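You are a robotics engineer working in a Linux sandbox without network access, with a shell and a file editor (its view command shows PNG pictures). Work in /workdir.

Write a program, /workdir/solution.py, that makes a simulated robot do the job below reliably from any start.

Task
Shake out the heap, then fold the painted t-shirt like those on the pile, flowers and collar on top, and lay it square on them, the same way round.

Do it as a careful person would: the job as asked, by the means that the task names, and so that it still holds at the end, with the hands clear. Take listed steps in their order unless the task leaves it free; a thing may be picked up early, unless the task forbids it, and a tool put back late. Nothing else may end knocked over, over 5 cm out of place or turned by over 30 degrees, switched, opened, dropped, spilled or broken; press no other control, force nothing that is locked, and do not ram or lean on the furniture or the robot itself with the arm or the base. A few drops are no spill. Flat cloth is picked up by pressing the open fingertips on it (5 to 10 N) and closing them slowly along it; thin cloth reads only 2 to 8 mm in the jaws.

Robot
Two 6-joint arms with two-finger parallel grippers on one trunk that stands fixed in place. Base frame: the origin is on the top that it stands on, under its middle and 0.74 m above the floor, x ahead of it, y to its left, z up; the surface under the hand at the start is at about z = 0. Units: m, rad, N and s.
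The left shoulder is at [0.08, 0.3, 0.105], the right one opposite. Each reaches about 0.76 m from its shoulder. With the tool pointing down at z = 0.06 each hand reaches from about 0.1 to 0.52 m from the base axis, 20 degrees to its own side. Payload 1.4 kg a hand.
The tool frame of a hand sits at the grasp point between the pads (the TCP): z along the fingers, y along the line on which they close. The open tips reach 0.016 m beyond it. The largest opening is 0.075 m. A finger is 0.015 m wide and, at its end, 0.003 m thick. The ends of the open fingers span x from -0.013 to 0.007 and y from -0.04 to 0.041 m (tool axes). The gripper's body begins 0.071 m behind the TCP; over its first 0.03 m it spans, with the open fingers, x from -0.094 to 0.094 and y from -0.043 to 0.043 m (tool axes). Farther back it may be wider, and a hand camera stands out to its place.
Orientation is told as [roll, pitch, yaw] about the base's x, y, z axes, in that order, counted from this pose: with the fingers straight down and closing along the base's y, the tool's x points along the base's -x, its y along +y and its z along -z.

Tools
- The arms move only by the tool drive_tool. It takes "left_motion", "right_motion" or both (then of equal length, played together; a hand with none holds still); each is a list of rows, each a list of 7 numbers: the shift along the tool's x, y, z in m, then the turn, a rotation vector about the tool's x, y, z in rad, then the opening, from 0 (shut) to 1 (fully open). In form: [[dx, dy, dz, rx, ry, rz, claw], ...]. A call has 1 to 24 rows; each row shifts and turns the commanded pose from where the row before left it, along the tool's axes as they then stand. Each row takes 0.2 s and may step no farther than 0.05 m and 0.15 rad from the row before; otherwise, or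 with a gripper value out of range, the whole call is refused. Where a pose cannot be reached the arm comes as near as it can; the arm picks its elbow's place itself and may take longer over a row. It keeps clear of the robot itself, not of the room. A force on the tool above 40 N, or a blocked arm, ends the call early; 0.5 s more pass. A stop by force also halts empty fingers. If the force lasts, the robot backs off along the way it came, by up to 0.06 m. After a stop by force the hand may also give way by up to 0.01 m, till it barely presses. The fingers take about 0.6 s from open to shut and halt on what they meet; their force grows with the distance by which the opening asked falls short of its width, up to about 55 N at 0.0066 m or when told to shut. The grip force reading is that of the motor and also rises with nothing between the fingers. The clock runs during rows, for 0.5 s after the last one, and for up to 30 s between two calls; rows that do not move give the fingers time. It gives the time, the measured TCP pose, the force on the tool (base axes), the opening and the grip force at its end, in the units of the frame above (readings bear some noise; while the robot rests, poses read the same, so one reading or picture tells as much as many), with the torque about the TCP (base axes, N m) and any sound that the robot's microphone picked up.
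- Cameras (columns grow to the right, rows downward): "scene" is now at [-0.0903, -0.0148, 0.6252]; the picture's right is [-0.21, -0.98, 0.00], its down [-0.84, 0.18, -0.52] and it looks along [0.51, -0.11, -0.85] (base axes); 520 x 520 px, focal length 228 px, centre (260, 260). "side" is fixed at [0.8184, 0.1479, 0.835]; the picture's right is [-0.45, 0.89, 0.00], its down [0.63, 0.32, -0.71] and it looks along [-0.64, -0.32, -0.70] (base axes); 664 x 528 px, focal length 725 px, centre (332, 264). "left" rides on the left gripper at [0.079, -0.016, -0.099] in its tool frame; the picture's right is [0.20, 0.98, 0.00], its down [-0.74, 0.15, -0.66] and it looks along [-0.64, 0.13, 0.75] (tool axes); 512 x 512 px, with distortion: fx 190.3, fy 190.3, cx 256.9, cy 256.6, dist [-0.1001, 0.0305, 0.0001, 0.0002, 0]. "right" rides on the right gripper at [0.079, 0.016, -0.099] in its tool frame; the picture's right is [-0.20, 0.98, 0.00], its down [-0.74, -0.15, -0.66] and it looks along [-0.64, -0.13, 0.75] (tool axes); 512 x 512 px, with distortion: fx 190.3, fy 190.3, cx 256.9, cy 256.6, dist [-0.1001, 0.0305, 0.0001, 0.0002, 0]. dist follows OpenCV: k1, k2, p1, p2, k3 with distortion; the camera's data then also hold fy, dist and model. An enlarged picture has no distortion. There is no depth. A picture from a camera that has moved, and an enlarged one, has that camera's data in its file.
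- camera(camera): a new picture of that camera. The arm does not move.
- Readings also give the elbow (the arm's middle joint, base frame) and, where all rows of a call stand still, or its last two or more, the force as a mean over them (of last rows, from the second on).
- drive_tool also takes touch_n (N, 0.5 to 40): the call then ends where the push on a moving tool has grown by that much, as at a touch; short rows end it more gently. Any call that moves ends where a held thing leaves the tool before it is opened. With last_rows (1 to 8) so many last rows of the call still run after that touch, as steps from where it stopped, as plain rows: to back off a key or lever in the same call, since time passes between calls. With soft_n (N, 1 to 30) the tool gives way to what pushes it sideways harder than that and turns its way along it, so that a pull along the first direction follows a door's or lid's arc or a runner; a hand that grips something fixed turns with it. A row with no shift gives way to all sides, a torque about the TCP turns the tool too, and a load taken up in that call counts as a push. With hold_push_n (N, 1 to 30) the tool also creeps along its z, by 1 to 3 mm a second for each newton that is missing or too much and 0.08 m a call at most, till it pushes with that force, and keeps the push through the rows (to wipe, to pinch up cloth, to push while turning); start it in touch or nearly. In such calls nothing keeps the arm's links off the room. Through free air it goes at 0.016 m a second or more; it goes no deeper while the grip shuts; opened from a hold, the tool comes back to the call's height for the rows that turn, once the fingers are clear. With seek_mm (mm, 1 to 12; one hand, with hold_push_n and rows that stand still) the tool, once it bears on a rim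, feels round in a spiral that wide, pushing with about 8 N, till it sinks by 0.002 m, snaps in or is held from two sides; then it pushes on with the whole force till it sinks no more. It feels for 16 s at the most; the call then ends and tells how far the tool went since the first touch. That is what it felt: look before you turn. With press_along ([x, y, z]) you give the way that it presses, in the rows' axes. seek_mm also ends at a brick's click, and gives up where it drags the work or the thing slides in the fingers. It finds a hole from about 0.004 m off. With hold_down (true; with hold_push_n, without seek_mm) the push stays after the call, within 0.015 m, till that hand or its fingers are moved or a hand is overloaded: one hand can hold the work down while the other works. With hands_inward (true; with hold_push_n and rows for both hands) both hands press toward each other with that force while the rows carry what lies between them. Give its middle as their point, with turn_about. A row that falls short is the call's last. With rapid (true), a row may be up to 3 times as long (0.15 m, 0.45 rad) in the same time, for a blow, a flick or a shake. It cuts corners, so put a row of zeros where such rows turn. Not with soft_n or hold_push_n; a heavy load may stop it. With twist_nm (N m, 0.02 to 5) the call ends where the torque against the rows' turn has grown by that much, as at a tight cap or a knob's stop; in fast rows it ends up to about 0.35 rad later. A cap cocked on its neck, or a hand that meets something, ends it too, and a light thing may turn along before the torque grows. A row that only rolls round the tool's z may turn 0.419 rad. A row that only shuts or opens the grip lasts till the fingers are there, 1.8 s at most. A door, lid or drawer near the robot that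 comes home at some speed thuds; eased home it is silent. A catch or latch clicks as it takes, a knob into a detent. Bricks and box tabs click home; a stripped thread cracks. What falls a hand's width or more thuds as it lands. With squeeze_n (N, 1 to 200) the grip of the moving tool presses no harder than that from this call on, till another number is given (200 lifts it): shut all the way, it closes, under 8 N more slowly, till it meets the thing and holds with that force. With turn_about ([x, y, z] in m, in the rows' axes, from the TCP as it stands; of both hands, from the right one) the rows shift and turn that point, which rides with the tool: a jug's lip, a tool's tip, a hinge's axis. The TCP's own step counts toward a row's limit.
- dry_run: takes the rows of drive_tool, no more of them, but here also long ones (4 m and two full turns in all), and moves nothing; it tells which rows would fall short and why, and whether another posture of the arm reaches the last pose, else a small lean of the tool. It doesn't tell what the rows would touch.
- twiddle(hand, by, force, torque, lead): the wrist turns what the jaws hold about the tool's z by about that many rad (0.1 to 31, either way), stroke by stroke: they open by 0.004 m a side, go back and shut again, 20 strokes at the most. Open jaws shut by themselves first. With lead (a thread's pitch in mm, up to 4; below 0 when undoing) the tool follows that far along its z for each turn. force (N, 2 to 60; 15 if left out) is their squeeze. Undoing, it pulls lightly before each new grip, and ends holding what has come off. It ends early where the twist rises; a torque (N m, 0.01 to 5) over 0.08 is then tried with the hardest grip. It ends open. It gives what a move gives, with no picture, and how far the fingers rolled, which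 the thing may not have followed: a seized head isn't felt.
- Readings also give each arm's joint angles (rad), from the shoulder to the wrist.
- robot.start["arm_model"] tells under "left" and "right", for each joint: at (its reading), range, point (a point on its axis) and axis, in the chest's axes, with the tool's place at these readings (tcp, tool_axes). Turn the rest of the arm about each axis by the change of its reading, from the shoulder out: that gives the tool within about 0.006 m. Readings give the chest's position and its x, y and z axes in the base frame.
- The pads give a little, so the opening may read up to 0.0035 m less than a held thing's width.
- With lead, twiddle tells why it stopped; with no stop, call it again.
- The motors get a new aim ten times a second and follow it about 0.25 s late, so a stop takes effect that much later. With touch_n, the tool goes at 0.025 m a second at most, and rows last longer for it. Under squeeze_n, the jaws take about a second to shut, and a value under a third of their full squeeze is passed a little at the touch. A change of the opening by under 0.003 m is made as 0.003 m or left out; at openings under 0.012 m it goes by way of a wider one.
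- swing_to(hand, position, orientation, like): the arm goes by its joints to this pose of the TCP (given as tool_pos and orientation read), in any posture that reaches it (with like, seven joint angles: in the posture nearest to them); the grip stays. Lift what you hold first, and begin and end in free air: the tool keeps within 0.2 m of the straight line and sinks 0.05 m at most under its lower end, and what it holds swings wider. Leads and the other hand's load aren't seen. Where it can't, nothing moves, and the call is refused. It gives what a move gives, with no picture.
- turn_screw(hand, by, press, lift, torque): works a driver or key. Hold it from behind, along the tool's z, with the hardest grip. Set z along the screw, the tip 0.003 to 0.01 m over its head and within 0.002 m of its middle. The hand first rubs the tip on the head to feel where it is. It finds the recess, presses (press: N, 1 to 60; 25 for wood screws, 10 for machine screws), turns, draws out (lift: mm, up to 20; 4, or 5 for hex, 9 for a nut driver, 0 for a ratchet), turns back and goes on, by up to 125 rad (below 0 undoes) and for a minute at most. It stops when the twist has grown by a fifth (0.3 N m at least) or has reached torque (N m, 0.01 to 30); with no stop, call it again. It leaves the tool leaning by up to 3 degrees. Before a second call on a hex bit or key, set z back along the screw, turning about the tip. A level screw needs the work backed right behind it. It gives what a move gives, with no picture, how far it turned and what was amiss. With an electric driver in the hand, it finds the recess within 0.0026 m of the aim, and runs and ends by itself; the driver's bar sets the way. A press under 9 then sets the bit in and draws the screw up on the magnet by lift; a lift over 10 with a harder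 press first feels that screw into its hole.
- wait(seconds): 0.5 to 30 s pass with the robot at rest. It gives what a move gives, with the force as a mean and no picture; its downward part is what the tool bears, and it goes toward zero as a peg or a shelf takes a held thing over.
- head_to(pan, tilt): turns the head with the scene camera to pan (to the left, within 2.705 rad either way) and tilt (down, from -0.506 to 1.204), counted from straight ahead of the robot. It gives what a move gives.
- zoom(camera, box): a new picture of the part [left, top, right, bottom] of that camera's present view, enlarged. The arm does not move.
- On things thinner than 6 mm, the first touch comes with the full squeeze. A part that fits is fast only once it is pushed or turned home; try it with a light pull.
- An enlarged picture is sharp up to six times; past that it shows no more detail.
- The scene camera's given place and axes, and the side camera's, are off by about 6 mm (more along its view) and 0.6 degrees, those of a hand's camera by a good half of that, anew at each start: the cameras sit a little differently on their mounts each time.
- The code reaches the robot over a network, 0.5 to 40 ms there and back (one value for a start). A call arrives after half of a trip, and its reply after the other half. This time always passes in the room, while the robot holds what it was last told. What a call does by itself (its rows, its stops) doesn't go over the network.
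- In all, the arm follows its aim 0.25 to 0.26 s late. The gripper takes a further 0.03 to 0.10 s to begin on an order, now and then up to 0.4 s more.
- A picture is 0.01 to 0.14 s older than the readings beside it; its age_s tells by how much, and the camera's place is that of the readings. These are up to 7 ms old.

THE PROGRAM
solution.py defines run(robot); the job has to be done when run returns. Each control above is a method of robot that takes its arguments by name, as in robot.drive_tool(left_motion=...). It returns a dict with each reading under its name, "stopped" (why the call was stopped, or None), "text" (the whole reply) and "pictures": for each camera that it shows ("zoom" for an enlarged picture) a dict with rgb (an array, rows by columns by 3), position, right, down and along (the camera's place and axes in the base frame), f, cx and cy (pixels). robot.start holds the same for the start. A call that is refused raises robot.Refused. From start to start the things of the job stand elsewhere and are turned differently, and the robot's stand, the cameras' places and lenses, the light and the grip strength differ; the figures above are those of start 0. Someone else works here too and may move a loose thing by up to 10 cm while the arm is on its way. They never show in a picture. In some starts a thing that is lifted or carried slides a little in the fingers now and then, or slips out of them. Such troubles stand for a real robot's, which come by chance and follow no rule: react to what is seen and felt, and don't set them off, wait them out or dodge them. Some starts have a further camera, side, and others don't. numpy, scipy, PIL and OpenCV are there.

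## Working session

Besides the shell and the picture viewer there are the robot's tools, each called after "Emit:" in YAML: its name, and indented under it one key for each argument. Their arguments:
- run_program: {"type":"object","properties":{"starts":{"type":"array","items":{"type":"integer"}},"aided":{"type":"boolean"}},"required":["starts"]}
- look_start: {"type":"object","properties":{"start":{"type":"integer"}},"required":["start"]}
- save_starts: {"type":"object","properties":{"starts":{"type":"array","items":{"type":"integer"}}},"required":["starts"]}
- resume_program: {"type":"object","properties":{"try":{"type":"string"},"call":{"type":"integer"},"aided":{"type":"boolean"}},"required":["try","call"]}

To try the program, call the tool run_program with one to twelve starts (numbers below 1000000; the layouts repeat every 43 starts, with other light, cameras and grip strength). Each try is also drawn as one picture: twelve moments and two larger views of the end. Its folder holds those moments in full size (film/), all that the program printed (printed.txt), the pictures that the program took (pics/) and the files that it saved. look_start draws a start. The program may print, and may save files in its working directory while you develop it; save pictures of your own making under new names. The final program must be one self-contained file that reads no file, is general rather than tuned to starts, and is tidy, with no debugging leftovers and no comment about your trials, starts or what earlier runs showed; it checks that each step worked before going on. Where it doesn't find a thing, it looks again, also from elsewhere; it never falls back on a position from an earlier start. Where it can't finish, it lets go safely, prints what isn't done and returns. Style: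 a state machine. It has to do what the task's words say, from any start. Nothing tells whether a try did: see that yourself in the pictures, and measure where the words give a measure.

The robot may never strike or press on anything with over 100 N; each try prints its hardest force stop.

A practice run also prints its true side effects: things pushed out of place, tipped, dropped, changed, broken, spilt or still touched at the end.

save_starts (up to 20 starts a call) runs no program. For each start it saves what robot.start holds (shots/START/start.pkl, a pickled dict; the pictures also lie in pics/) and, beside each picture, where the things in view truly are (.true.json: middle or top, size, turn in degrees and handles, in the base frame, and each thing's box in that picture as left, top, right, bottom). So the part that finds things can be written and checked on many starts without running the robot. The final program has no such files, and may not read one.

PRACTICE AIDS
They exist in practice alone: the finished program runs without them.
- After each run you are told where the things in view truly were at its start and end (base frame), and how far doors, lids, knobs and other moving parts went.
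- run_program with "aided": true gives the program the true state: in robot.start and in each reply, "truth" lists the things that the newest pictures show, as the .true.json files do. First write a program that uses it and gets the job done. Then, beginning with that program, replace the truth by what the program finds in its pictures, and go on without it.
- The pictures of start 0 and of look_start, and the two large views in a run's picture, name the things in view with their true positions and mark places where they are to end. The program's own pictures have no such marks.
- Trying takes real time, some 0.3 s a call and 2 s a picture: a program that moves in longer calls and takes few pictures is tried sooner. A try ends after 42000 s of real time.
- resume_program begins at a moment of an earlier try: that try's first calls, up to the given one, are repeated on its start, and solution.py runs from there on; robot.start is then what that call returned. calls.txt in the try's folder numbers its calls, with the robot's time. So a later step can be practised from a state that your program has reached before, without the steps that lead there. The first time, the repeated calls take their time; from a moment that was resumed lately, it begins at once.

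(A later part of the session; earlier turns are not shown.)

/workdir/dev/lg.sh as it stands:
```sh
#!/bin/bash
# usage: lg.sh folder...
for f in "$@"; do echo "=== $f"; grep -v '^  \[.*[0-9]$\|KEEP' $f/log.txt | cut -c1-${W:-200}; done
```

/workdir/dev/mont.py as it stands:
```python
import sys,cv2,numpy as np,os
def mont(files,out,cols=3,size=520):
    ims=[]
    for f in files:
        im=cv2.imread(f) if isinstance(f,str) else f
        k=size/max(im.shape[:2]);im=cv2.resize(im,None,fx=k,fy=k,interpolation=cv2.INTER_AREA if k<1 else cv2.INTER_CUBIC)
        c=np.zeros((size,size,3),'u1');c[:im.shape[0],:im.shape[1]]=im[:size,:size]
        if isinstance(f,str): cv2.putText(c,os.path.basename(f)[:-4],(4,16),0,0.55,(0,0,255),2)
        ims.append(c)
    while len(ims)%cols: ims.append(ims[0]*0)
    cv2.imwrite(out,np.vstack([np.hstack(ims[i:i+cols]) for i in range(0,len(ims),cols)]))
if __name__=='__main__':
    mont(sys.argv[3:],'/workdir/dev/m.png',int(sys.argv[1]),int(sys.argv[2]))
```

```bash
cd /workdir/dev; cat p5.py; cat e3.py e5.py r.py
```

```text
# ----------------------------------------------------------------- the job

class Job(Bench):
    """The state machine: each state is a method that gives the next one."""
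    WIDTH = 0.19
    INSET = 0.018
    HEM_BITE, COLLAR_BITE = 0.024, 0.038

    def __init__(self, robot):
        super().__init__(robot)
        self.folded_once = False
        self.rehangs = 0
        self.failed = []
        self.tried = []

    def survey(self):
        """Take the arms out of the way, find the errors of arms and camera, and find the pile."""
        cloth = np.zeros(self.grid.shape, bool)
        for _ in range(3):
            cloth |= self.eye.view().cloth & (self.room.inside(self.grid.xy) > 0)
            for hand in HANDS:
                self.arms.find_rest(hand, self.eye, at(self.grid.xy[morph(cloth, cv2.MORPH_DILATE, 12)][::150], 0.02))
            self.arms.park()
        calibrate(self.arms, self.eye)
        self.pile = self.room.pile = Pile(self.eye, self.eye.view())
        for hand in HANDS:
            self.arms.find_rest(hand, self.eye, at(self.grid.xy[self.pile.distance(self.grid.xy) < 0.02][::100], 0.05))
        return self.judge

    def recover(self):
        self.put_down()
        return self.judge if self.pile else self.survey

    def judge(self):
        """Look how the shirt lies and choose what to do with it."""
        self.arms.park()
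        self.sight = sight = self.look()
        self.lie = lie = Lie(self.grid, sight.mask, sight.corners)
        choices = ((self.fold_side, self.folded_once and lie.misfit < 0.0045 and lie.side_fold() is not None),
                   (self.spread, lie.misfit < 0.0075),
                   (self.rehang, self.grid.area(sight.mask) > 0.045 and self.rehangs < 4))
        return next((state for state, fits in choices if fits and self.failed.count(state) < 2), self.shake_out)

    def laid(self, folded_once=False):
        self.release(*HANDS)
        self.folded_once, self.failed = folded_once, []
        return self.judge

    # Shaking out: the lowest point of hanging cloth is one of its corners.

    def pinch_corner(self, corners, hand, inset=0.02):
        """Pinch the first of the corners that the hand can take."""
        for point, inward, _ in corners:
            grips, cost = self.grips({hand: (at(point + inset * inward, 0), across(inward))})[0]
            if cost < 4:
                self.tried.append(point)
                return self.pinch(grips)
        raise Setback("no corner of the shirt is in reach")

    def plan_trail(self, hand):
        """A way for one hand to lay the hanging shirt's tail where the other can pinch it; its site and cost."""
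        way = np.linspace([0.08, 0.0, 0.53], [-0.37, 0.0, 0.2], 4)
        tail = np.array([[0.0, 0.0, 0.0], [-0.1, 0.07, 0.0], [-0.1, -0.07, 0.0], [-0.2, 0.06, 0.0], [-0.2, -0.06, 0.0], [-0.28, 0.0, 0.0]])
        site, cost = self.site({hand: way}, tail, np.arange(-50, 51, 10) - 90 * SIDE[hand], {OTHER[hand]: tail[:3]})
        return {hand: site(way)}, site, cost

    def shake_out(self):
        """Hang the shirt from one hand, shake it, lay its tail on the table and pinch that with the other."""
        sight = self.sight
        self.folded_once, self.rehangs = False, 0

        def rank(corner):
            return 2 * corner[2] - norm(corner[0] - sight.middle) + sum(norm(corner[0] - old) < 0.03 for old in self.tried[-4:])

        plans = {hand: self.plan_trail(hand) for hand in HANDS}
        corners = [(self.eye.at_height(point, 0.015), inward, share) for point, inward, share in sorted(sight.corners, key=rank)]
        hand = min(HANDS, key=lambda hand: plans[hand][2] + self.room.hemmed_in[hand])
        ways, site, _ = plans[hand]
        self.pinch_corner(corners + [(sight.middle, heading(0.0), 1.0)], hand, 0.025)
        self.hoist(ways)
        self.shake(ways, 3)
        self.draw(ways, 0.07)
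        corners = [corner for corner in self.look().corners if norm(corner[0] - site.origin) < 0.3]
        self.pinch_corner(sorted(corners, key=lambda corner: 0.1 * corner[2] - corner[0] @ heading(site.angle))[:2], OTHER[hand])
        return self.lay_across

    def rehang(self):
        """Take the corner that hung lowest, which is a true one, and a sharp one next to it."""
        self.folded_once, self.rehangs = False, self.rehangs + 1
        corners = self.sight.corners[:7]
        pairs = [(one, other) for one in corners for other in corners if one is not other]
        if not pairs:
            return self.shake_out
        ends = max(pairs, key=lambda pair: norm(pair[0][0] - pair[1][0]))
        aside = across(unit(ends[1][0] - ends[0][0]))

        def rank(pair):
            (apex, _, sharp), (point, _, also_sharp) = pair
            return sharp + also_sharp + 2 * abs(norm(apex - point) - 0.34) - 2 * abs((apex - ends[0][0]) @ aside)

        for pair in sorted(pairs, key=rank)[:8]:
            grips, cost = self.grips(*self.either_way(*[(at(point + 0.018 * inward, 0), across(inward)) for point, inward, _ in pair]))[0]
            if cost < 5 and norm(pair[0][0] - pair[1][0]) > 0.18:
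                self.pinch(grips)
                return self.lay_across
        return self.shake_out

    def lay_across(self):
        """Hang the shirt taut between both hands, shake it and lay it down."""
        span = self.stretch()
        height = np.interp(span, [0.35, 0.47], [0.47, 0.35])
        ways = {hand: np.linspace([height - 0.02, SIDE[hand] * span / 2, height], [0.0, SIDE[hand] * span / 2, 0.05], 4) for hand in HANDS}
        edge = ((0.02, 0.08), (0.02, span / 2), (0.14, 0.19), (height - 0.08, 0.16), (height - 0.08, 0.05))
        cloth = np.array([(x, side * y, 0) for side in (1, -1) for x, y in edge])
        later = {hand: np.array([[0.0, SIDE[hand] * span / 2, 0], [height - 0.12, SIDE[hand] * 0.12, 0]]) for hand in HANDS}
        ways = self.site(ways, cloth, np.arange(-80, 81, 8), later)[0].ways(ways)
        self.hoist(ways)
        self.shake(ways)
        self.draw(ways)
        return self.laid()

    # Spreading and folding

    def spot(self, name, side):
        """Where and how to pinch a point of the pattern, or None if it does not lie free."""
        lie, sight = self.lie, self.sight
        own = np.array(lie.SPOTS[name]) * [side, 1]
        if not lie.lies_free(own):
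            return None
        point, inner = lie.placed(lie.fit, np.array([own, own + 0.01 * np.array(lie.INWARD[name]) * [side, 1]]))
        if name == "shoulder":
            inward = unit(inner - point)
            return at(sight.rim[norm(sight.rim - point).argmin()] + 0.016 * inward, 0), across(inward)
        tip, inward, _ = min(sight.corners, key=lambda corner: norm(corner[0] - point))
        return (at(tip + 0.02 * inward, 0), across(inward)) if norm(tip - point) < 0.05 else None

    def spread(self):
        """Hang the shirt by one side and lay it down; if it comes to lie on its face, fold that side over too."""
        lie, options = self.lie, []
        for side in (1, -1):
            spots = self.spot("hem", side), self.spot("shoulder", side)
            if any(spot is None for spot in spots):
                continue
            inward = np.diff(lie.placed(lie.fit, np.array([[0.16 * side, -0.27], [0.15 * side, -0.27]])), axis=0)[0]
            for hem_hand in HANDS:
                grips, cost = self.grips({hem_hand: spots[0], OTHER[hem_hand]: spots[1]})[0]
                flips = across(inward) @ (grips["left"][0] - grips["right"][0])[:2] < 0
                if cost < 6:
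                    options.append((0.3 * cost - 1.5 * flips + (hem_hand == "left"), hem_hand, grips, flips))
        if not options:
            return self.rehang
        _, hem_hand, grips, flips = min(options, key=lambda option: option[0])
        ways, overs = self.plan_spread(hem_hand)
        self.folded_once = False
        self.pinch(grips)
        self.hoist(ways)
        self.shake(ways)
        chest = np.mgrid[-0.08:0.08:0.008, -0.08:0.08:0.008].reshape(2, -1).T
        hem, top = ways[hem_hand][0], ways[OTHER[hem_hand]][0]
        on_its_face = self.eye.sees_flowers(top + (chest[:, :1] + 0.11) * unit(hem - top) + (chest[:, 1:] - 0.15) * UP)
        self.draw(ways)
        if flips and on_its_face:
            self.draw(overs, 0.035)
        return self.laid(flips and on_its_face)

    def plan_spread(self, hem_hand):
        """The hands' ways down and then back over the fold, at a site that also suits the later folds."""
        top = -SIDE[hem_hand]
        path = np.array([(0.29, 0.45), (0.15, 0.315), (0.01, 0.175), (-0.125, 0.035), (-0.085, 0.05), (-0.045, 0.02)])
        ways = {hem_hand: at(np.c_[path[:, 0], np.full(6, -0.2 * top)], path[:, 1]),
                OTHER[hem_hand]: at(np.c_[path[:, 0] + 0.005, np.full(6, 0.172 * top)], path[:, 1])}
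        cloth = np.array([(-0.12, 0.2), (-0.12, 0), (-0.12, -0.215), (0.03, -0.215), (0.16, -0.215), (0.16, -0.14), (0.16, -0.07),
                          (0.16, 0.0), (0.22, 0.03), (0.27, 0.115), (0.15, 0.18), (0.03, 0.215)]) * [1, top]
        ends = [[0.0, 0.21 * top, 0.0], [0.0, -0.225 * top, 0.0]]
        later = {hem_hand: np.array([[0.146, -0.2 * top, 0], *ends]), OTHER[hem_hand]: np.array([[0.23, 0.11 * top, 0], *ends])}

        def trouble(site):
            hems = [site([side * 0.077, -0.2 * top, 0]) for side in (1, -1)]
            shoulders = {hand: site([-side * top * 0.077, 0.17 * top, 0]) for hand, side in self.pile_sides().items()}
            return (0.2 * np.minimum(*map(self.close_pinches, self.either_way(*hems))) + 0.4 * self.close_pinches(shoulders)
                    + (np.abs(self.turning(shoulders)) - 1.2).clip(0) ** 2)

        ways = self.site(ways, at(cloth, 0), np.arange(-60, 91, 5), later, trouble)[0].ways(ways)
        return {hand: way[:4] for hand, way in ways.items()}, {hand: way[3:] for hand, way in ways.items()}

    def edge(self, point, outward, inset, height):
        """The point so far inside the shirt's edge, which lies at a height, in line with a point near that edge."""
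        rim = self.eye.at_height(self.sight.rim, height)
        offsets = rim - point[:2]
        return at(rim[(np.abs(offsets @ across(outward)) + 0.2 * np.abs(offsets @ outward)).argmin()] - inset * outward, 0)

    def box(self, height):
        """Look at the folded shirt; gives its frame, whose y points to the collar, and its half width and half length."""
        self.arms.park()
        self.sight = self.look()
        rim = self.eye.at_height(self.sight.rim, height)
        degrees = cv2.minAreaRect(rim.astype(np.float32))[2]
        angle = max(np.radians(degrees + np.arange(4) * 90), key=lambda angle: across(heading(angle)) @ self.collar)
        low, high = np.percentile(spun(rim, -angle), [4, 96], axis=0)
        self.collar = across(heading(angle))
        return Site(spun((low + high) / 2, angle), angle), (high - low) / 2

    def fold_side(self):
        """Fold the second side over, by its hem and its sleeve."""
        lie = self.lie
        side, outward = -lie.side_fold(), -heading(lie.fit[3])
        shirt, self.collar = Site(lie.fit[:2], lie.fit[2]), side * across(outward)
        line = 0.75 * self.WIDTH + (outward @ lie.unfolded(np.array([0.0, -0.1])) - lie.fit[4]) / 2
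        hem = self.edge(shirt([0.16 * side, -0.408, 0]), outward, 0.009, 0.003)
        sleeve = self.edge(shirt([SLEEVE * side, -0.06, 0]), self.collar, 0.02, 0.003)

        def target(point):
            return point + at(2 * (line - point[:2] @ outward) * outward + 0.02 * ((2 * point - hem - sleeve)[:2] @ self.collar) * self.collar, 0)

        self.folded_once = False
        self.fold(self.grips(*self.either_way((hem, outward), (sleeve, outward)), slack=0.3), target, 0.8)
        return self.fold_half

    def end_spots(self, shirt, width, y, bite, height):
        """Where and how to pinch an end of the folded shirt next to its corners, on its frame's -x and x side."""
        outward = np.sign(y) * self.collar
        return [(self.edge(shirt([side * (width - self.INSET), y, 0]), outward, bite, height), outward) for side in (-1, 1)]

    def fold_half(self):
        """Fold the hem up to a little short of the collar."""
        strip, (width, length) = self.box(0.008)
        choices = self.grips(*self.either_way(*self.end_spots(strip, width, -length, self.HEM_BITE, 0.005)), slack=0.25, sweep=0.023)

        def target(point):
            return point + at((length - self.COLLAR_BITE - (point[:2] - strip.origin) @ self.collar) * self.collar, 0.012)

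        self.fold(choices, target, 0.7, 0.046, -self.collar)
        return self.stack

    def pile_sides(self):
        """The side of the pile that each hand takes, so that neither has to reach farther than it must."""
        corners = {side: Site(self.pile.middle, self.pile.angle)([0.075 * side, -0.1, 0])[:2] for side in (1, -1)}
        return min(({"left": side, "right": -side} for side in (1, -1)),
                   key=lambda sides: max(norm(corners[side] - BASE[hand]) for hand, side in sides.items()))

    def turning(self, points):
        """How far the line between the hands at these points has to turn, without crossing the arms, to lie as on the pile."""
        return wrap(self.pile.angle - self.pile_sides()["left"] * np.pi / 2) - wrap(bearing(points["left"] - points["right"]) - np.pi / 2)

    def carry_course(self, grips):
        """The hands' ways and wished axes to lift the folded shirt, turn it in the air and draw it onto the pile."""
        span, middle = (grips["left"][0] - grips["right"][0])[:2], (grips["left"][0] + grips["right"][0]) / 2
        half, top = self.pile.size[1] / 2, self.pile.HEIGHT
        hanging = 2 * half - self.COLLAR_BITE - 0.012
        rising = [middle + at(-back * self.collar, z) for back, z in ((0, 0.025), (0.03, 0.1), (0.09, 0.17), (0.12, top + hanging + 0.04))]
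        laying = Site(self.pile.middle, self.pile.angle)([(0, y - half, top + z) for y, z in (
            (-0.01, hanging + 0.05), (-0.015, hanging), (0.27 * hanging, 0.8 * hanging), (0.65 * hanging, 0.48 * hanging), (hanging - 0.004, 0.022))])
        angle = self.turning({hand: point for hand, (point, _) in grips.items()})
        shares = np.linspace(0, 1, 5 + int(abs(angle) / 0.7))[1:-1]
        middles = np.vstack([rising, rising[-1] + shares[:, None] * (laying[0] - rising[-1]), laying])
        turns = turn(2, angle * np.r_[np.zeros(len(rising)), shares, np.ones(len(laying))])
        ways = {}
        for hand in HANDS:
            points = middles + turns @ at(SIDE[hand] * (span / 2 + 0.003 * unit(span)), 0)
            outward = points[:, :2] - BASE[hand]
            over = (norm(outward) - SHOULDER[0] - np.sqrt(0.757 ** 2 - (points[:, 2] - SHOULDER[1]) ** 2)).clip(0)
            ways[hand] = points - at(outward * (over / norm(outward))[:, None], 0)
        pitches = turn(0, np.r_[np.zeros(len(middles) - len(laying)), np.linspace(0, -0.8, len(laying))])
        turns = turn(2, self.pile.angle) @ pitches @ turn(2, -self.pile.angle) @ turns
        return ways, {hand: turns @ axes for hand, (_, axes) in grips.items()}

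    def stack(self):
        """Hang the folded shirt by its shoulders and hem, and lay it on the pile from the fold to the collar."""
        packet, (width, length) = self.box(0.014)
        spots = self.end_spots(packet, width, length, self.COLLAR_BITE, 0.008)
        choices = self.grips({hand: spots[side < 0] for hand, side in self.pile_sides().items()}, slack=0.2, sweep=0.03)
        grips, legs = self.best_course(choices, self.carry_course)
        self.pinch(grips, 0.06, self.collar)
        self.arms.move(*legs[:-4])
        self.check_hold()
        self.hanging()
        self.arms.move_true(legs[-4:-1])
        self.arms.move_true(legs[-1:])
        self.release(*HANDS, stroke=0.035 * across(heading(self.pile.angle)))
        return self.inspect

    def hanging(self):
        pass

    def inspect(self):
        self.arms.park()
        return None
def _mark(im,g,lie):
    P=lambda c:np.round(g.cell(c)[...,::-1]).astype(np.int32)
    for p in P(lie.placed(lie.fit,lie.RIM)): cv2.circle(im,tuple(p.tolist()),1,(255,255,0),-1)
def _plain(o,skip): return {k:v for k,v in vars(o).items() if k not in skip}
class Dev(Job):
    def __init__(s,robot):
        s.robot=robot;super().__init__(robot);s.state='start'
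    @classmethod
    def resumed(cls,robot,run,pkl):
        c=pickle.load(open(f'/workdir/runs/{run}/cal.pkl','rb'));d=pickle.load(open(f'/workdir/runs/{run}/{pkl}.pkl','rb'));pickle.dump(c,open('cal.pkl','wb'))
        def init(e,robot):
            e.robot=robot;e.error,e.table_blue,e.whole=c['err'],c['tb'],c['whole'];r=c['room'];e.room=Room(r['normals'],r['offsets'],r['walled'])
        Eye.__init__=init
        if 'arms' in d: robot.start=dict(d['arms']['reply'])
        s=cls(robot);robot.n=d['n'];s.arms.error=c['aerr'];s.pile=Pile.__new__(Pile);vars(s.pile).update(d['pile']);s.pile.eye=s.eye;s.room.pile=s.pile
        if 'arms' in d: vars(s.arms).update(d['arms']);vars(s).update(d['job'])
        else:
            for h in HANDS: s.arms.rests[h]=s.arms.pose(h);s.arms.jaw[h]=0.04
        return s
    def look(s):
        g=super().look();t=s.robot.shirt()
        im=g.view.rgb.copy();P=lambda c:tuple(s.grid.cell(c)[::-1].astype(int).tolist())
        for c,d,_ in g.corners: cv2.circle(im,P(c),7,(255,0,255),1)
        cv2.drawContours(im,cv2.findContours(s.pile.mask(s.grid).astype('u1'),0,1)[0],-1,(0,255,0),1)
        txt=''
        if s.state=='judge' and s.grid.area(g.mask)>0.05:
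            lie=Lie(s.grid,g.mask,g.corners);_mark(im,s.grid,lie);txt=f'{lie.misfit*1000:.1f}'
        if t:
            for i,c in enumerate(t['own_corners']+[t['neck']]): cv2.circle(im,P(c),3,[(255,0,0),(255,0,0),(0,255,0),(0,255,0),(255,255,255)][i],-1)
            print('TRUTH',t['own_corners'],t['neck'],t['lies_open'],t['top_z'])
        print('LOOK',s.state,txt,'area',round(s.grid.area(g.mask),3),'pile',s.pile.middle,round(np.degrees(s.pile.angle)))
        im=im[70:440,110:530].copy();cv2.putText(im,f's{START} {txt}',(290,16),0,0.55,(200,0,0),2)
        s.save(im,g.view.picture)
        return g
    def save(s,im,pic):
        keep(s.state,im,dict(pic=pic,truth=s.robot.truth,pile=_plain(s.pile,['eye']),n=s.robot.n,
            arms=dict(_plain(s.arms,['robot','room','reach']),reply={k:v for k,v in s.arms.reply.items() if k!='pictures'}),job={k:v for k,v in vars(s).items() if k in('collar','open_side','folded_once','rehangs','holding')}))
    def survey(s):
        out=super().survey();eye,arms=s.eye,s.arms
        pickle.dump(dict(err=eye.error,aerr=arms.error,tb=eye.table_blue,room=_plain(eye.room,['pile']),whole=eye.whole,pile=_plain(s.pile,['eye'])),open('cal.pkl','wb'))
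        return out
    def site(s,*a):
        t=time.process_time();o=super().site(*a);print('SITE',list(a[0]),o[0].origin,np.degrees(o[0].angle).round(),round(o[1],2),'cpu',round(time.process_time()-t,2));return o
    def snap(s,name='hang'):
        keep(name,s.robot.camera(camera='scene')['pictures']['scene']['rgb'][:400,60:460])
    def shake(s,ways,*a):
        super().shake(ways,*a)
        if len(ways)==2 and SNAP: s.snap()
    def stretch(s):
        o=super().stretch();print('SPAN',round(o,3));return o
    def box(s,*a):
        o=super().box(*a);print('BOX',o[0].origin,np.degrees(o[0].angle).round(),2*o[1]);return o
    def hanging(s):
        p=np.mean([s.arms.pose(h)[0] for h in s.holding],0)
        keep('carry',s.eye.close_up([p+[x,y,z] for x in(-.15,.15) for y in(-.15,.15) for z in(0.03,-0.3)])['rgb'])
    def inspect(s):
        s.arms.park();pic=s.eye.view(s.pile.middle,0.22).picture;t=s.robot.shirt()
        if t:
            o=lambda c:np.r_[(np.array(c[:2])-s.pile.middle)@s.pile.axes,c[2]].round(3)
            print('FINAL',t,'\n  own',[o(c) for c in t['own_corners']+[t['neck']]])
        s.save(pic['rgb'],pic)
        return super().inspect()
    def pinch(s,grips,*a,**k):
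        print('PINCH',{h:(p[:2],attitude(h,p,R).round(2)) for h,(p,R) in grips.items()});super().pinch(grips,*a,**k)
        if s.state in CAMS: s.cams()
    def cams(s):
        keep('cams',np.hstack([s.robot.camera(camera=h)['pictures'][h]['rgb'][100:400,160:360] for h in HANDS]))
    def release(s,*h,**k):
        if s.state in CAMS: s.cams()
        super().release(*h,**k)
_plan,_best,_play=Arms.plan,Arms.choose,Arms.play
_faults=[]
def _logged(s,legs,*a):
    out=_plan(s,legs,*a);_faults.append((round(float(out[2]),3),{h:w[-1][0].round(2) for h,w in out[0].items()}))
    return out
def _moved(s,routes,**k):
    _faults.clear()
    try: return _best(s,routes,**k)
    finally:
        if _faults[-1][0]>0.004: print('  faults',[f for f,_ in _faults],_faults[0][1])
def _played(s,ways,*a):
    _play(s,ways,*a);print('  [lag',*[(1000*(s.aim(h)[0]-s.pose(h)[0])).round() for h in ways],'tip',*[s.pose(h)[0] for h in ways],0)
Arms.plan,Arms.choose,Arms.play=_logged,_moved,_played
SNAP=True;CAMS=()
def drive(job,state,steps,until=()):
    import traceback
    for _ in range(steps):
        if state is None or state.__name__ in until: break
        job.state=state.__name__;print('STATE',job.state,'call',job.robot.n,'t',job.robot.clock,'wall',round(time.time()-job.robot.t0))
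        try: state=state()
        except Setback as e:
            print('SETBACK',e);job.failed.append(state);state=job.recover if job.failed.count(job.recover)<3 else None
        except Exception:
            print(traceback.format_exc());break
        if time.time()-job.robot.t0>WALL and job.state=='judge': break
WALL=6000
RUN=int((re.findall(r'(\d+)_start',os.getcwd()) or [0])[-1])
def run(robot):
    job=Dev(Spy(robot))
    drive(job,job.survey,30)
CAMS=('fold_side','fold_half','stack');SLEEVE=0.19
def run(robot):
    job=Dev.resumed(Spy(robot),'031_start21','k004_fold_half')
    drive(job,job.fold_half,3)
```

```bash
cd /workdir/dev; cat p2.py; cat hook.py
```

```text
# ------------------------------------------------------------------ vision

class Grid:
    """A view from straight above: rows run against x, columns against y."""

    def __init__(self, x_range, y_range, step):
        self.step = step
        self.corner = np.array([x_range[1], y_range[1]])
        rows, cols = np.mgrid[:round((x_range[1] - x_range[0]) / step), :round((y_range[1] - y_range[0]) / step)]
        self.xy = self.corner - step * np.stack([rows, cols], -1)
        self.shape = rows.shape

    def cell(self, xy):
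        return (self.corner - np.asarray(xy)[..., :2]) / self.step

    def sample(self, image, xy):
        cell = np.moveaxis(self.cell(xy), -1, 0)
        flat = ndimage.map_coordinates(image.astype(np.float32, copy=False), cell.reshape(2, -1), order=1, mode="nearest")
        return flat.reshape(cell.shape[1:])

    def fill(self, polygon):
        mask = np.zeros(self.shape, np.uint8)
        cv2.fillPoly(mask, [np.round(self.cell(polygon)[:, ::-1] * 16).astype(np.int32)], 1, shift=4)
        return mask > 0

    def depth(self, mask):
        """Signed distance to the mask's rim, positive inside."""
        inner, outer = (cv2.distanceTransform(m.astype(np.uint8), cv2.DIST_L2, 5) for m in (mask, ~mask))
        return np.where(mask, inner - 0.5, 0.5 - outer).clip(-1e3, 1e3) * np.float32(self.step)

    def outline(self, mask):
        """The largest outer contour, counterclockwise from above."""
        contours = cv2.findContours(mask.astype(np.uint8), cv2.RETR_EXTERNAL, cv2.CHAIN_APPROX_NONE)[0]
        return self.corner - self.step * max(contours, key=cv2.contourArea)[:, 0, ::-1]

    def area(self, mask):
        return mask.sum() * self.step ** 2


def project(picture, points, error=np.zeros(6)):
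    """Pixels of points; error is the turn and shift of the camera on its mount."""
    d = (points - picture["position"] - error[3:]) @ Rotation.from_rotvec(error[:3]).as_matrix()
    depth = np.maximum(d @ picture["along"], 1e-3)
    return np.stack([d @ picture["right"] / depth * picture["f"] + picture["cx"],
                     d @ picture["down"] / depth * picture["f"] + picture["cy"]], -1)


def top_view(picture, grid, z=0.0, error=np.zeros(6)):
    """The picture laid on a level plane, and where on that plane it shows anything."""
    pixels = project(picture, np.dstack([grid.xy, np.full(grid.shape, z)]), error).astype(np.float32)
    height, width = picture["rgb"].shape[:2]
    seen = ((pixels > 0) & (pixels < [width - 1, height - 1])).all(-1)
    return cv2.remap(picture["rgb"], pixels, None, cv2.INTER_LINEAR, borderMode=cv2.BORDER_REPLICATE), seen


def hues(rgb, blur=1.0):
    """Blueness and greenness, which shade does not change."""
    red, green, blue = np.moveaxis(np.log(cv2.GaussianBlur(rgb.astype(np.float32), (0, 0), blur) + 8), -1, 0)
    return blue - red, green - (blue + red) / 2


def blobs(mask, least):
    """The connected parts of at least so many cells, the largest first."""
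    count, labels, stats, _ = cv2.connectedComponentsWithStats(mask.astype(np.uint8))
    order = 1 + np.argsort(-stats[1:, cv2.CC_STAT_AREA])
    return [labels == i for i in order if stats[i, cv2.CC_STAT_AREA] >= least]


def morph(mask, operation, radius):
    kernel = cv2.getStructuringElement(cv2.MORPH_ELLIPSE, (2 * radius + 1, 2 * radius + 1))
    return cv2.morphologyEx(mask.astype(np.uint8), operation, kernel) > 0


def find_table(picture):
    """The room around the table, and the blueness of the table top in this light."""
    grid = Grid((-0.6, 1.2), (-1.0, 1.0), 0.006)
    rgb, seen = top_view(picture, grid)
    blue, green = hues(rgb, 1.5)
    x, y = np.moveaxis(grid.xy, -1, 0)
    near = seen & (np.abs(x - 0.08) < 0.1) & (np.abs(y) < 0.18) & (blue < np.median(blue[seen]) + 0.15)
    near &= rgb[..., 1] > 0.7 * np.median(rgb[..., 1][near])
    table_blue = np.median(blue[near])
    blue, green = blue - table_blue, green - np.median(green[near])
    lit = seen & (rgb[..., 1] > 0.6 * np.median(rgb[..., 1][near])) & (blue < 0.12)
    votes = np.where((blue > -0.09) & (green > -0.028), 1.0, -1.0)[lit][::3]
    points = grid.xy[lit][::3]

    def rectangle(angle):
        normals = np.array([heading(angle + k * np.pi / 2) for k in range(4)])
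        spans, offsets, steps = points @ normals.T, np.full(4, 0.3), np.arange(0, 1.2, 0.005)
        for k in list(range(4)) * 2:
            within = (np.delete(spans - offsets, k, 1) < 0).all(1)
            gain = np.cumsum(np.histogram(spans[within, k], steps, weights=votes[within])[0])
            offsets[k] = steps[1 + np.argmax(gain)]
        return votes[(spans < offsets).all(1)].sum(), angle, normals, offsets

    rough = max(map(rectangle, np.radians(np.arange(0, 90, 5))), key=lambda r: r[0])[1]
    normals, offsets = max(map(rectangle, rough + np.radians(np.arange(-3, 3.1, 0.5))), key=lambda r: r[0])[2:]
    beyond = grid.xy @ normals.T - offsets
    walled = np.zeros(4, bool)
    for k in range(4):
        strip = (beyond[..., k] > 0.02) & (beyond[..., k] < 0.1) & (np.delete(beyond, k, -1) < 0).all(-1)
        floor = (blue[strip & seen] < -0.1).sum()
        shown = (strip & seen).sum()
        walled[k] = floor <= 0.15 * shown and (shown > 0.1 * strip.sum() or normals[k, 0] > -0.3)
    return Room(normals, offsets, walled), table_blue


def find_fingertip(picture, tip, pointing):
    """The pixel where the shut fingers end, as a sharp dark wedge near the given point; None if unclear."""
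    expected = project(picture, tip)
    way = unit(expected - project(picture, tip - 0.05 * pointing))
    millimetre = np.array([way, across(way)]) * 0.001 * picture["f"] / norm(tip - picture["position"])
    pixels = expected + np.moveaxis(np.mgrid[-50:50:0.5, -50:50:0.5], 0, -1) @ millimetre
    light = np.log(cv2.GaussianBlur(picture["rgb"].max(2).astype(np.float32), (0, 0), 1.5) + 8)
    light = cv2.remap(light, pixels.astype(np.float32), None, cv2.INTER_LINEAR, borderMode=cv2.BORDER_REPLICATE)

    def beside(ahead, aside):
        return light[44 + 2 * ahead:156 + 2 * ahead, 44 + 2 * aside:156 + 2 * aside]

    inside = np.max([beside(-1, 0), beside(-3, -1), beside(-3, 1), beside(-6, 0), beside(-12, 0), beside(-20, 0)], 0)
    ahead = np.min([beside(2, 0), beside(2, -4), beside(2, 4), beside(6, 0)], 0)
    flanks = np.min([beside(-2, -10), beside(-2, 10), beside(-7, -14), beside(-7, 14)], 0)
    contrast = np.minimum(ahead, flanks + 0.1) - inside
    if contrast.max() < 0.22:
        return None
    row, col = 44 + np.array(np.unravel_index(contrast.argmax(), contrast.shape))
    slope = np.gradient(light[row - 8:row - 3].mean(0))
    edges = col - 24 + np.argmin(slope[col - 24:col]), col + np.argmax(slope[col:col + 24])
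    return pixels[row, sum(edges) // 2] if 8 < edges[1] - edges[0] < 30 else None


class Eye:
    """The scene camera, which looks at the table through enlarged pictures."""
    GRID = Grid((-0.16, 0.86), (-0.62, 0.62), 0.002)

    def __init__(self, robot):
        self.robot = robot
        self.error = np.zeros(6)
        self.face(0.0, 0.98)
        self.room, self.table_blue = find_table(self.whole)

    def face(self, pan, tilt):
        self.robot.head_to(pan=pan, tilt=tilt)
        self.whole = self.robot.camera(camera="scene")["pictures"]["scene"]

    def close_up(self, points):
        """An enlarged picture that holds all the points."""
        pixels = project(self.whole, np.asarray(points), self.error)
        size = np.array(self.whole["rgb"].shape[1::-1])
        half = np.minimum(np.ptp(pixels, axis=0).max() / 2 + 2, size / 2)
        middle = np.clip((pixels.min(0) + pixels.max(0)) / 2, half, size - half)
        box = [float(v) for v in (*(middle - half), *(middle + half))]
        return self.robot.zoom(camera="scene", box=box)["pictures"]["zoom"]

    def uncovered(self, points, balls, radii):
        """By what angle points stand clear of the balls in the picture."""
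        rays, rims = points - self.whole["position"], balls - self.whole["position"]
        cosines = (rays / norm(rays)[..., None]) @ (rims / norm(rims)[:, None]).T
        return (np.arccos(cosines.clip(-1, 1)) - radii / norm(rims)).min(-1)

    def view(self, middle=(0.33, 0.0), radius=0.5):
        ring = [at(np.asarray(middle) + radius * heading(a), 0) for a in np.arange(12) * np.pi / 6]
        return View(self, self.close_up(ring))

    def sees_flowers(self, points):
        """Whether there is yellow paint about the points."""
        picture = self.close_up(points)
        columns, rows = project(picture, points, self.error).T
        blue, green = (ndimage.map_coordinates(hue, [rows, columns], order=1) for hue in hues(picture["rgb"]))
        blue -= self.table_blue
        return np.mean((blue < -0.25) & (green > 0.08)) > 0.01 and np.mean(blue > 0.47) > 0.5

    def onto_table(self, points):
        """Where raised points seem to lie on the table."""
        camera = self.whole["position"] + self.error[3:]
        return (camera + (points - camera) * camera[2] / (camera[2] - points[..., 2:]))[..., :2]

    def at_height(self, xy, z):
        """Where things at a height are that seem to lie on the table at xy."""
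        camera = self.whole["position"] + self.error[3:]
        return camera[:2] + (xy - camera[:2]) * (1 - z / camera[2])


class View:
    """One picture laid on the table, split into cloth and painted flowers."""

    def __init__(self, eye, picture):
        self.grid, self.picture = eye.GRID, picture
        self.rgb, self.seen = top_view(picture, self.grid, 0.0, eye.error)
        blue, green = hues(self.rgb, 0.7)
        blue -= eye.table_blue
        cloth = morph(self.seen & (blue > 0.47), cv2.MORPH_OPEN, 1)
        self.yellow = self.seen & (blue < -0.25) & (green > 0.08) & morph(cloth, cv2.MORPH_DILATE, 6)
        self.cloth = ndimage.binary_fill_holes(morph(cloth | self.yellow, cv2.MORPH_CLOSE, 2))


class Pile:
    """The folded shirts: a box whose own y axis points to the collar."""
    HEIGHT = 0.042

    def __init__(self, eye, view):
        self.eye = eye
        fits = []
        for part in blobs(view.cloth, 5000):
            flowers = eye.at_height(view.grid.xy[part & view.yellow], self.HEIGHT)
            if len(flowers) > 100:
                fits.append((*self.fit(view.grid, part), flowers))
        if not fits or min(fit[0] for fit in fits) > 0.007:
            raise Setback("the pile is not to be seen")
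        _, (x, y, angle, width, length), flowers = min(fits, key=lambda fit: fit[0])
        if width > length:
            angle, width, length = angle + np.pi / 2, length, width
        self.middle, self.size = np.array([x, y]), np.array([width, length]) + 0.012
        self.angle = angle + np.pi * ((flowers.mean(0) - self.middle) @ across(heading(angle)) > 0)
        self.flowers = (flowers[::len(flowers) // 80] - self.middle) @ self.axes

    @property
    def axes(self):
        return turn(2, self.angle)[:2, :2]

    def shadow(self, x, y, angle, width, length, heights=(0.022, 0.032)):
        """Where the box's eight corners seem to lie on the table."""
        corners = np.array([[1, 1], [-1, 1], [-1, -1], [1, -1]]) * [width / 2, length / 2] @ turn(2, angle)[:2, :2].T + [x, y]
        return np.vstack([self.eye.onto_table(at(corners, z)) for z in heights])

    def fit(self, grid, part):
        rim = grid.outline(part)[::3]
        (x, y), (width, length), degrees = cv2.minAreaRect(self.eye.at_height(rim, self.HEIGHT / 2).astype(np.float32))

        def misfit(box):
            ways = np.array([heading(box[2] + k * np.pi / 2) for k in range(4)])
            return (rim @ ways.T - (self.shadow(*box) @ ways.T).max(0)).max(1)

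        box = least_squares(misfit, [x, y, np.radians(degrees), width, length], loss="cauchy", f_scale=0.002, max_nfev=25).x
        return np.abs(misfit(box)).mean(), box

    def follow(self, view):
        """Find the pile again by its flowers, in case it has been moved; gives the share of them that shows."""
        yellow = cv2.GaussianBlur(view.yellow.astype(np.float32), (0, 0), 1.0)

        def shown(poses):
            flowers = poses[:, None, :2] + spun(self.flowers, poses[:, 2:])
            return view.grid.sample(yellow, self.eye.onto_table(at(flowers, self.HEIGHT))).mean(1)

        pose = np.r_[self.middle, self.angle]
        searches = [np.mgrid[-0.009:0.01:0.0015, -0.009:0.01:0.0015, -0.1:0.11:0.025]]
        if shown(pose[None])[0] < 0.55:
            searches.insert(0, np.mgrid[-0.128:0.13:0.008, -0.128:0.13:0.008, -0.6:0.61:0.15])
        for steps in searches:
            poses = pose + steps.reshape(3, -1).T
            shares = shown(poses)
            pose = poses[shares.argmax()]
        if shares.max() > 0.6:
            self.middle, self.angle = pose[:2], pose[2]
        return shares.max()

    def mask(self, grid):
        points = self.shadow(*self.middle, self.angle, *(self.size + 0.014), (0.0, 0.036))
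        return grid.fill(cv2.convexHull(points.astype(np.float32))[:, 0])

    def distance(self, xy):
        """How far points lie from the pile; below zero on it."""
        return (np.abs((np.asarray(xy)[..., :2] - self.middle) @ self.axes) - self.size / 2).max(-1)

    def clearance(self, points):
        """How far points are from the pile with one more shirt on it."""
        return np.hypot(self.distance(points).clip(0), (points[..., 2] - self.HEIGHT - 0.025).clip(0))


class Lie:
    """How the shirt lies: its flat pattern, placed on the table and folded over along one line at most.

    The pattern's x runs across the shirt and its y from the hem up to the collar.
    """
    SPOTS = {"nape": (0.0, -0.015), "neck": (0.054, 0.0), "shoulder": (0.145, -0.032), "cuff": (0.25, -0.1),
             "undercuff": (0.2, -0.185), "armpit": (0.16, -0.165), "hem": (0.16, -0.43)}
    INWARD = {"shoulder": (-0.44, -0.9), "cuff": (-0.96, -0.27), "hem": (-0.71, 0.71)}
    OUTLINE = np.array([*SPOTS.values(), *[(-x, y) for x, y in SPOTS.values()][:0:-1]])
    GRID = Grid((-0.5, 0.5), (-0.7, 0.3), 0.004)
    DEPTH = GRID.depth(GRID.fill(OUTLINE)) - 0.002
    RIM = GRID.outline(DEPTH > 0)[::6]

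    def __init__(self, grid, mask, corners):
        rim = grid.outline(mask)
        self.rim = rim[np.linspace(0, len(rim) - 1, 90).astype(int)]
        self.grid, self.depth = grid, grid.depth(mask)
        hull = cv2.approxPolyDP(cv2.convexHull(rim.astype(np.float32)), 0.008, True)[:, 0]
        edges = np.roll(hull, -1, 0) - hull
        lines = [(bearing(-across(e)), (rim @ unit(-across(e))).max() - 0.004) for e in edges[np.argsort(-norm(edges))[:4]]]
        guesses = []
        for point, inward, _ in corners[:6]:
            for i in (3, 4, 6, -3, -4, -6):
                before, tip, after = self.OUTLINE[[i - 1, i, i + 1]]
                angle = bearing(inward) - bearing(unit(before - tip) + unit(after - tip))
                guesses += [(*(point - spun(tip, angle)), angle, *line) for line in [(0.0, 2.0), *lines]]
        fits = np.array(guesses or [(*rim[0], 0.0, 0.0, 2.0)])
        for count in (len(fits), len(fits), 60, 60, 20, 20, 20, 8, 8, 8, 8, 8):
            gaps = self.gaps(fits[:count, None] + 0.003 * np.eye(6, 5, -1))
            slopes = (gaps[:, 1:] - gaps[:, :1]) / 0.003
            weighted = slopes / (1 + (gaps[:, :1] / (0.03 if count > 20 else 0.008)) ** 2)
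            fits = fits[:count] - np.linalg.solve(weighted @ slopes.swapaxes(1, 2) + np.diag([0.3, 0.3, 0.02, 0.02, 0.3]),
                                                  weighted @ gaps[:, 0, :, None])[..., 0]
            misfits = np.abs(self.gaps(fits)).clip(0, 0.04).mean(-1)
            fits = fits[np.argsort(misfits)]
        self.fit, self.misfit = fits[0], misfits.min()

    @staticmethod
    def beyond(fit, xy):
        """How far points of the table lie beyond the fold, and their mirror images."""
        normal = heading(fit[..., 3:4])
        over = (xy * normal).sum(-1) - fit[..., 4:5]
        return over, xy - 2 * over[..., None] * normal

    @classmethod
    def placed(cls, fit, points):
        """Where points of the pattern lie on the table."""
        xy = spun(points, fit[..., 2:3]) + fit[..., None, :2]
        over, mirrored = cls.beyond(fit, xy)
        return np.where(over[..., None] > 0, mirrored, xy)

    @classmethod
    def within(cls, fit, xy):
        """How deep points of the table lie in the unfolded pattern."""
        return cls.GRID.sample(cls.DEPTH, spun(xy - fit[..., None, :2], -fit[..., 2:3]))

    def gaps(self, fit):
        """How far the seen outline is from the model's, and the model's rim outside the seen cloth."""
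        over, mirrored = self.beyond(fit, self.rim)
        inside = np.minimum(np.maximum(self.within(fit, self.rim), self.within(fit, mirrored)), -over)
        return np.concatenate([inside, self.grid.sample(self.depth, self.placed(fit, self.RIM)).clip(None, 0)], -1)

    def unfolded(self, point):
        return spun(point, self.fit[2]) + self.fit[:2]

    def turned_over(self, point):
        return self.beyond(self.fit, self.unfolded(point)[None])[0][0] > 0

    def lies_free(self, point):
        """Whether a point of the pattern has no other layer over or under it."""
        over, mirrored = self.beyond(self.fit, self.unfolded(point)[None])
        return abs(over[0]) < 0.05 or self.within(self.fit, mirrored)[0] < -0.012

    def side_fold(self):
        """The side (1 or -1) that is folded over about as far as on the pile, or None."""
        normal = heading(self.fit[3] - self.fit[2])
        offset = self.fit[4] - heading(self.fit[3]) @ self.fit[:2]
        if abs(normal[0]) < 0.9:
            return None
        places = (offset - normal[1] * np.array([0.0, -0.43])) / normal[0]
        return np.sign(places[0]) if np.abs(np.abs(places) - 0.092).max() < 0.03 else None


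# ================================================================ development hooks
import builtins, os, re, time, pickle
np.set_printoptions(precision=3, suppress=True, linewidth=220)
_log = open('log.txt', 'w', buffering=1)
def print(*a, **k): builtins.print(*a, file=_log, **k)
START = int(re.findall(r'start(\d+)', os.getcwd())[-1])
class Spy:
    def __init__(s, robot):
        s._r = robot; s.start = robot.start; s.Refused = robot.Refused; s.n = 0; s.clock = 0; s.truth = robot.start.get('truth'); s.t0 = time.time()
    def __getattr__(s, name):
        def call(**k):
            t = time.time(); out = getattr(s._r, name)(**k); s.n += 1
            if out.get('truth'): s.truth = out['truth']
            if 'clock' in out:
                extra = [l for l in out['text'].split('\n') if not l.startswith(('left_', 'right_', 'chest', 'clock', 'head', 'stops so')) and 'joints allow' not in l]
                hs = [h for h in HANDS if h + '_motion' in k]
                print(f'  [{s.n} {name} wall {time.time()-t:.0f} dt {out["clock"]-s.clock:.1f} t {out["clock"]}]', *[f'{h[0].upper()} {out[h+"_tool_pos"]} F{out[h+"_wrist_force"]} w {out[h+"_grip_width"]}' for h in hs], *(['!!', extra] if extra else []))
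                s.clock = out['clock']
            return out
        return call
    def shirt(s):
        return next((t for t in s.truth or [] if t['name'].startswith('painted t')), None)
_count = [0]
def keep(name, im, obj=None):
    _count[0] += 1
    f = f'k{_count[0]:03d}_{name}'
    print('KEEP', f, obj['n'] if obj else '')
    cv2.imwrite(f + '.jpg', im[..., ::-1], [cv2.IMWRITE_JPEG_QUALITY, 92])
    if obj: pickle.dump(obj, open(f + '.pkl', 'wb'))
```

```bash
cd /workdir/dev; cat t31.py; cat t32.py; cat t15.py; cat fr.py; cat v.sh; ls; ls ../runs | tail -30
```

```text
from t15 import *
import sys,builtins,io,contextlib
for s in map(int,sys.argv[1:]):
    j,_=world(s)
    for h in HANDS: j.arms.sent[h]=(np.array([0.35,0.33*SIDE[h],0.16]),DOWN)
    for hem in('right','left'):
        got=[];j.site=lambda *a:(got.append(Bench.site(j,*a)),got[-1])[1]
        t=time.process_time();j.plan_spread(hem);t=time.process_time()-t;S,c=got[0];top=-SIDE[hem];collar=top*across(heading(S.angle))
        j.collar=collar;sp=lambda y:[(S([sd*top*0.077,y*top,0]),collar*np.sign(y)) for sd in(-1,1)]
        tl=lambda G:[(round(float(np.arccos(-G[h][1][2,2])),1),int(np.degrees(np.arccos(min(abs(G[h][1][:2,1]@collar),1))))) for h in HANDS]
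        out=[]
        def pin(g,*a): out.append(tl(g));raise Setback('')
        j.pinch=pin;buf=io.StringIO()
        with contextlib.redirect_stdout(buf):
            try: j.fold(j.grips(*j.either_way(*sp(-0.2)),slack=0.25,sweep=0.023),lambda p:p+at(0.365*collar,0.012),0.7)
            except Setback as e: out.append(str(e)[:9])
            try: out.append(tl(j.best_course(j.grips({h:sp(0.17)[sd<0] for h,sd in j.pile_sides().items()},slack=0.2,sweep=0.03),j.carry_course)[0]))
            except Setback as e: out.append(str(e)[:9])
        builtins.print(s,hem[0],S.origin.round(2),'dir',int(np.degrees(bearing(collar))),'site %.1f'%c,*out,[' '.join(l.split()[1:4]) for l in buf.getvalue().split('\n') if l][-1:])
from t15 import *
import sys
s=int(sys.argv[1]);j,_=world(s);sides=j.pile_sides()
xs=np.arange(0.56,0.1,-0.04);ys=np.arange(0.3,-0.31,-0.05)
X,Y=np.meshgrid(xs,ys,indexing='ij');O=np.c_[X.ravel(),Y.ravel()]
out=[]
for deg in map(int,sys.argv[2:]):
    S=Site(O,np.full(len(O),np.radians(deg-90)))
    c=j.close_pinches({h:S([-sd*0.077,0,0]) for h,sd in sides.items()}).min((1,2)).reshape(X.shape)
    out.append([f'{deg:<38}']+[' '.join('%2d'%min(v,99) if v<20 else ' .' for v in r) for r in c])
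for k in range(0,len(out),3):
  for i in range(len(xs)+1): print('%.2f'%xs[i-1] if i else '    ',' | '.join(o[i] for o in out[k:k+3]))
exec(open('lib.py').read())
import time
class Stub: pass
def world(s):
    st=load(f'../shots/{s}/start.pkl');r=Stub();r.start=st
    room,_=find_table(st['pictures']['scene'])
    t=true_pile(s);p=Pile.__new__(Pile);p.middle=np.array(t['centre'][:2]);p.size=np.array([0.189,0.229]);p.angle=np.radians(t['yaw'])
    b=Job.__new__(Job);b.room=room;b.grid=Eye.GRID;e=Eye.__new__(Eye);e.room=room;e.whole=st['pictures']['scene'];e.error=np.zeros(6);b.eye=e;b.arms=Arms(r,e);b.reach=Reach(room);room.pile=p;b.holding=set();b.pile=p
    return b,t
if __name__=='__main__':
  for s in range(33):
    b,t=world(s)
    o=np.argsort(bearing(b.room.normals))
    print(s,b.pile.middle,np.degrees(b.pile.angle).round(),[(int(np.degrees(bearing(b.room.normals[k]))),round(b.room.offsets[k],2),'W' if b.room.walled[k] else '') for k in o if b.room.normals[k,0]>-0.5].__repr__().replace('np.float64',''),[round(float(b.room.clearance(b.arms.balls(h))),3) for h in HANDS])
"""Run the built resume program on the kinematic stand-in, with the picture of the pkl named."""
import sys,os,pickle
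from fake import Fake
st=int(sys.argv[1].split('start')[1].split('/')[0]);d=f'/tmp/{sys.argv[2] if len(sys.argv)>2 else "000"}_start{st}';os.makedirs(d,exist_ok=True);os.chdir(d)
for f in os.listdir(d): os.remove(f)
sys.path.insert(0,'/workdir');import solution
k=pickle.load(open(f'/workdir/runs/{sys.argv[1]}.pkl','rb'))
r=Fake(st);r.o=dict(k['arms']['reply']);r.o['truth']=k['truth'];r.start=dict(r.o)
c=pickle.load(open(f'/workdir/runs/{sys.argv[1].split("/")[0]}/cal.pkl','rb'))
r.zoom=lambda **_:dict(pictures={'zoom':k['pic']},text='');r.pic=c['whole']
solution.run(r);solution._log.flush();print(open('log.txt').read())
#!/bin/bash
# usage: v.sh run  (log without calls, and all kept pictures)
cd /workdir/dev; W=${W:-260} ./lg.sh ../runs/$1* | grep -v '^TRUTH\|^LOOK\|^FINAL'
fs=(); for f in ../runs/$1*/k*.jpg; do p=${f%.jpg}.pkl; if [ -f $p ] && [[ $f != *inspect* ]]; then fs+=($p); else fs+=($f); fi; done
python3 z.py ${C:-3} ${S:-400} "${fs[@]:${F:-0}}"
a.txt
b.txt
bot.py
e1.py
e2.py
e3.py
e4.py
e5.py
e6.py
fake.py
fk.sh
fr.py
hook.py
kin.py
lg.sh
lib.py
lib0.py
m.png
m1.png
m2.png
mk.sh
mont.py
old_p3.txt
old_p4.txt
old_p5_A.txt
old_p5_C.txt
ortho.py
osheet0.png
osheet1.png
osheet2.png
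p1.py
p2.py
p3.py
p4.py
p5.py
r.py
sheet.py
sheet0.png
sheet1.png
sheet2.png
t1.py
t10.py
t11.py
t12.py
t13.py
t14.py
t15.py
t16.py
t17.py
t18.py
t19.py
t2.py
t20.py
t21.py
t22.py
t23.py
t24.py
t25.py
t26.py
t27.py
t28.py
t29.py
t3.py
t30.py
t31.py
t32.py
t4.py
t5.py
t6.py
t7.py
t8.py
t9.py
v.sh
z.py
014_start15
014_start7
015_start0
015_start11
015_start16
015_start2
015_start21
015_start3
015_start7
015_start9
016_start0
016_start1
016_start11
016_start7
017_start21
018_start21
019_start21
020_start21
021_start21
022_start21
023_start21
024_start21
025_start0
026_start21
027_start21
028_start21
029_start21
030_start21
031_start21
032_start21
```

```bash
cd /workdir/dev; sed -i 's/SLEEVE \* side/self.SLEEVE * side/; s/^    INSET = 0.018$/    INSET = 0.018\n    SLEEVE = 0.19/' p5.py; cat lib.py | head -20; time python3 t31.py 2 21 0 11
```

```text
import pickle,sys,glob,json,os
for f in sorted(glob.glob('/workdir/dev/p[0-9].py')): exec(open(f).read())
from mont import mont
np.set_printoptions(precision=3,suppress=True,linewidth=200)
def mkeye(run):
    d=pickle.load(open(run+'/cal.pkl','rb'));e=Eye.__new__(Eye)
    e.error,e.table_blue,e.whole=d['err'],d['tb'],d['whole'];r=d['room'];e.room=Room(r['normals'],r['offsets'],r['walled'])
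    return e
def load(f): return pickle.load(open(f,'rb'))
def start_of(r): return int(r.rstrip('/').split('start')[-1])
def true_pile(s): return max([t for t in json.load(open(f'/workdir/shots/{s}/pics/000_scene.true.json'))['things'] if t['name'].startswith('folded')],key=lambda t:t['centre'][2])
2 r [0.27 0.05] dir 105 site 7.1 [(0.5, 69), (0.2, 59)]  [(0.0, 49), (0.5, 60)] ['6.1 10.4 0.0']
2 l [0.29 0.  ] dir -80 site 8.7 [(0.1, 40), (0.5, 70)]  [(0.5, 59), (0.4, 59)] ['7.9 34.0 0.013']
21 r [0.3  0.05] dir 105 site 2.0 [(0.6, 59), (0.4, 40)]  [(0.1, 30), (0.5, 70)] ['7.0 14.1 0.0']
21 l [0.32 0.  ] dir -80 site 5.3 [(0.2, 40), (0.4, 69)]  [(0.5, 70), (0.3, 59)] ['8.4 31.6 0.0']
0 r [ 0.26 -0.01] dir 90 site 14.5 [(0.5, 59), (0.2, 59)]  [(0.5, 19), (0.4, 50)] ['6.9 11.0 0.003']
0 l [0.27 0.05] dir -65 site 16.3 the hands [(0.4, 40), (0.4, 70)] ['8.6 26.1 0.006']
11 r [0.27 0.06] dir 115 site 10.0 [(0.7, 80), (0.4, 40)]  the hands ['9.2 10.3 0.024']
11 l [0.26 0.02] dir -70 site 9.5 [(0.2, 39), (0.7, 79)]  the hands ['10.0 29.5 0.059']
real	0m49.274s
user	0m44.332s
sys	0m5.032s
```

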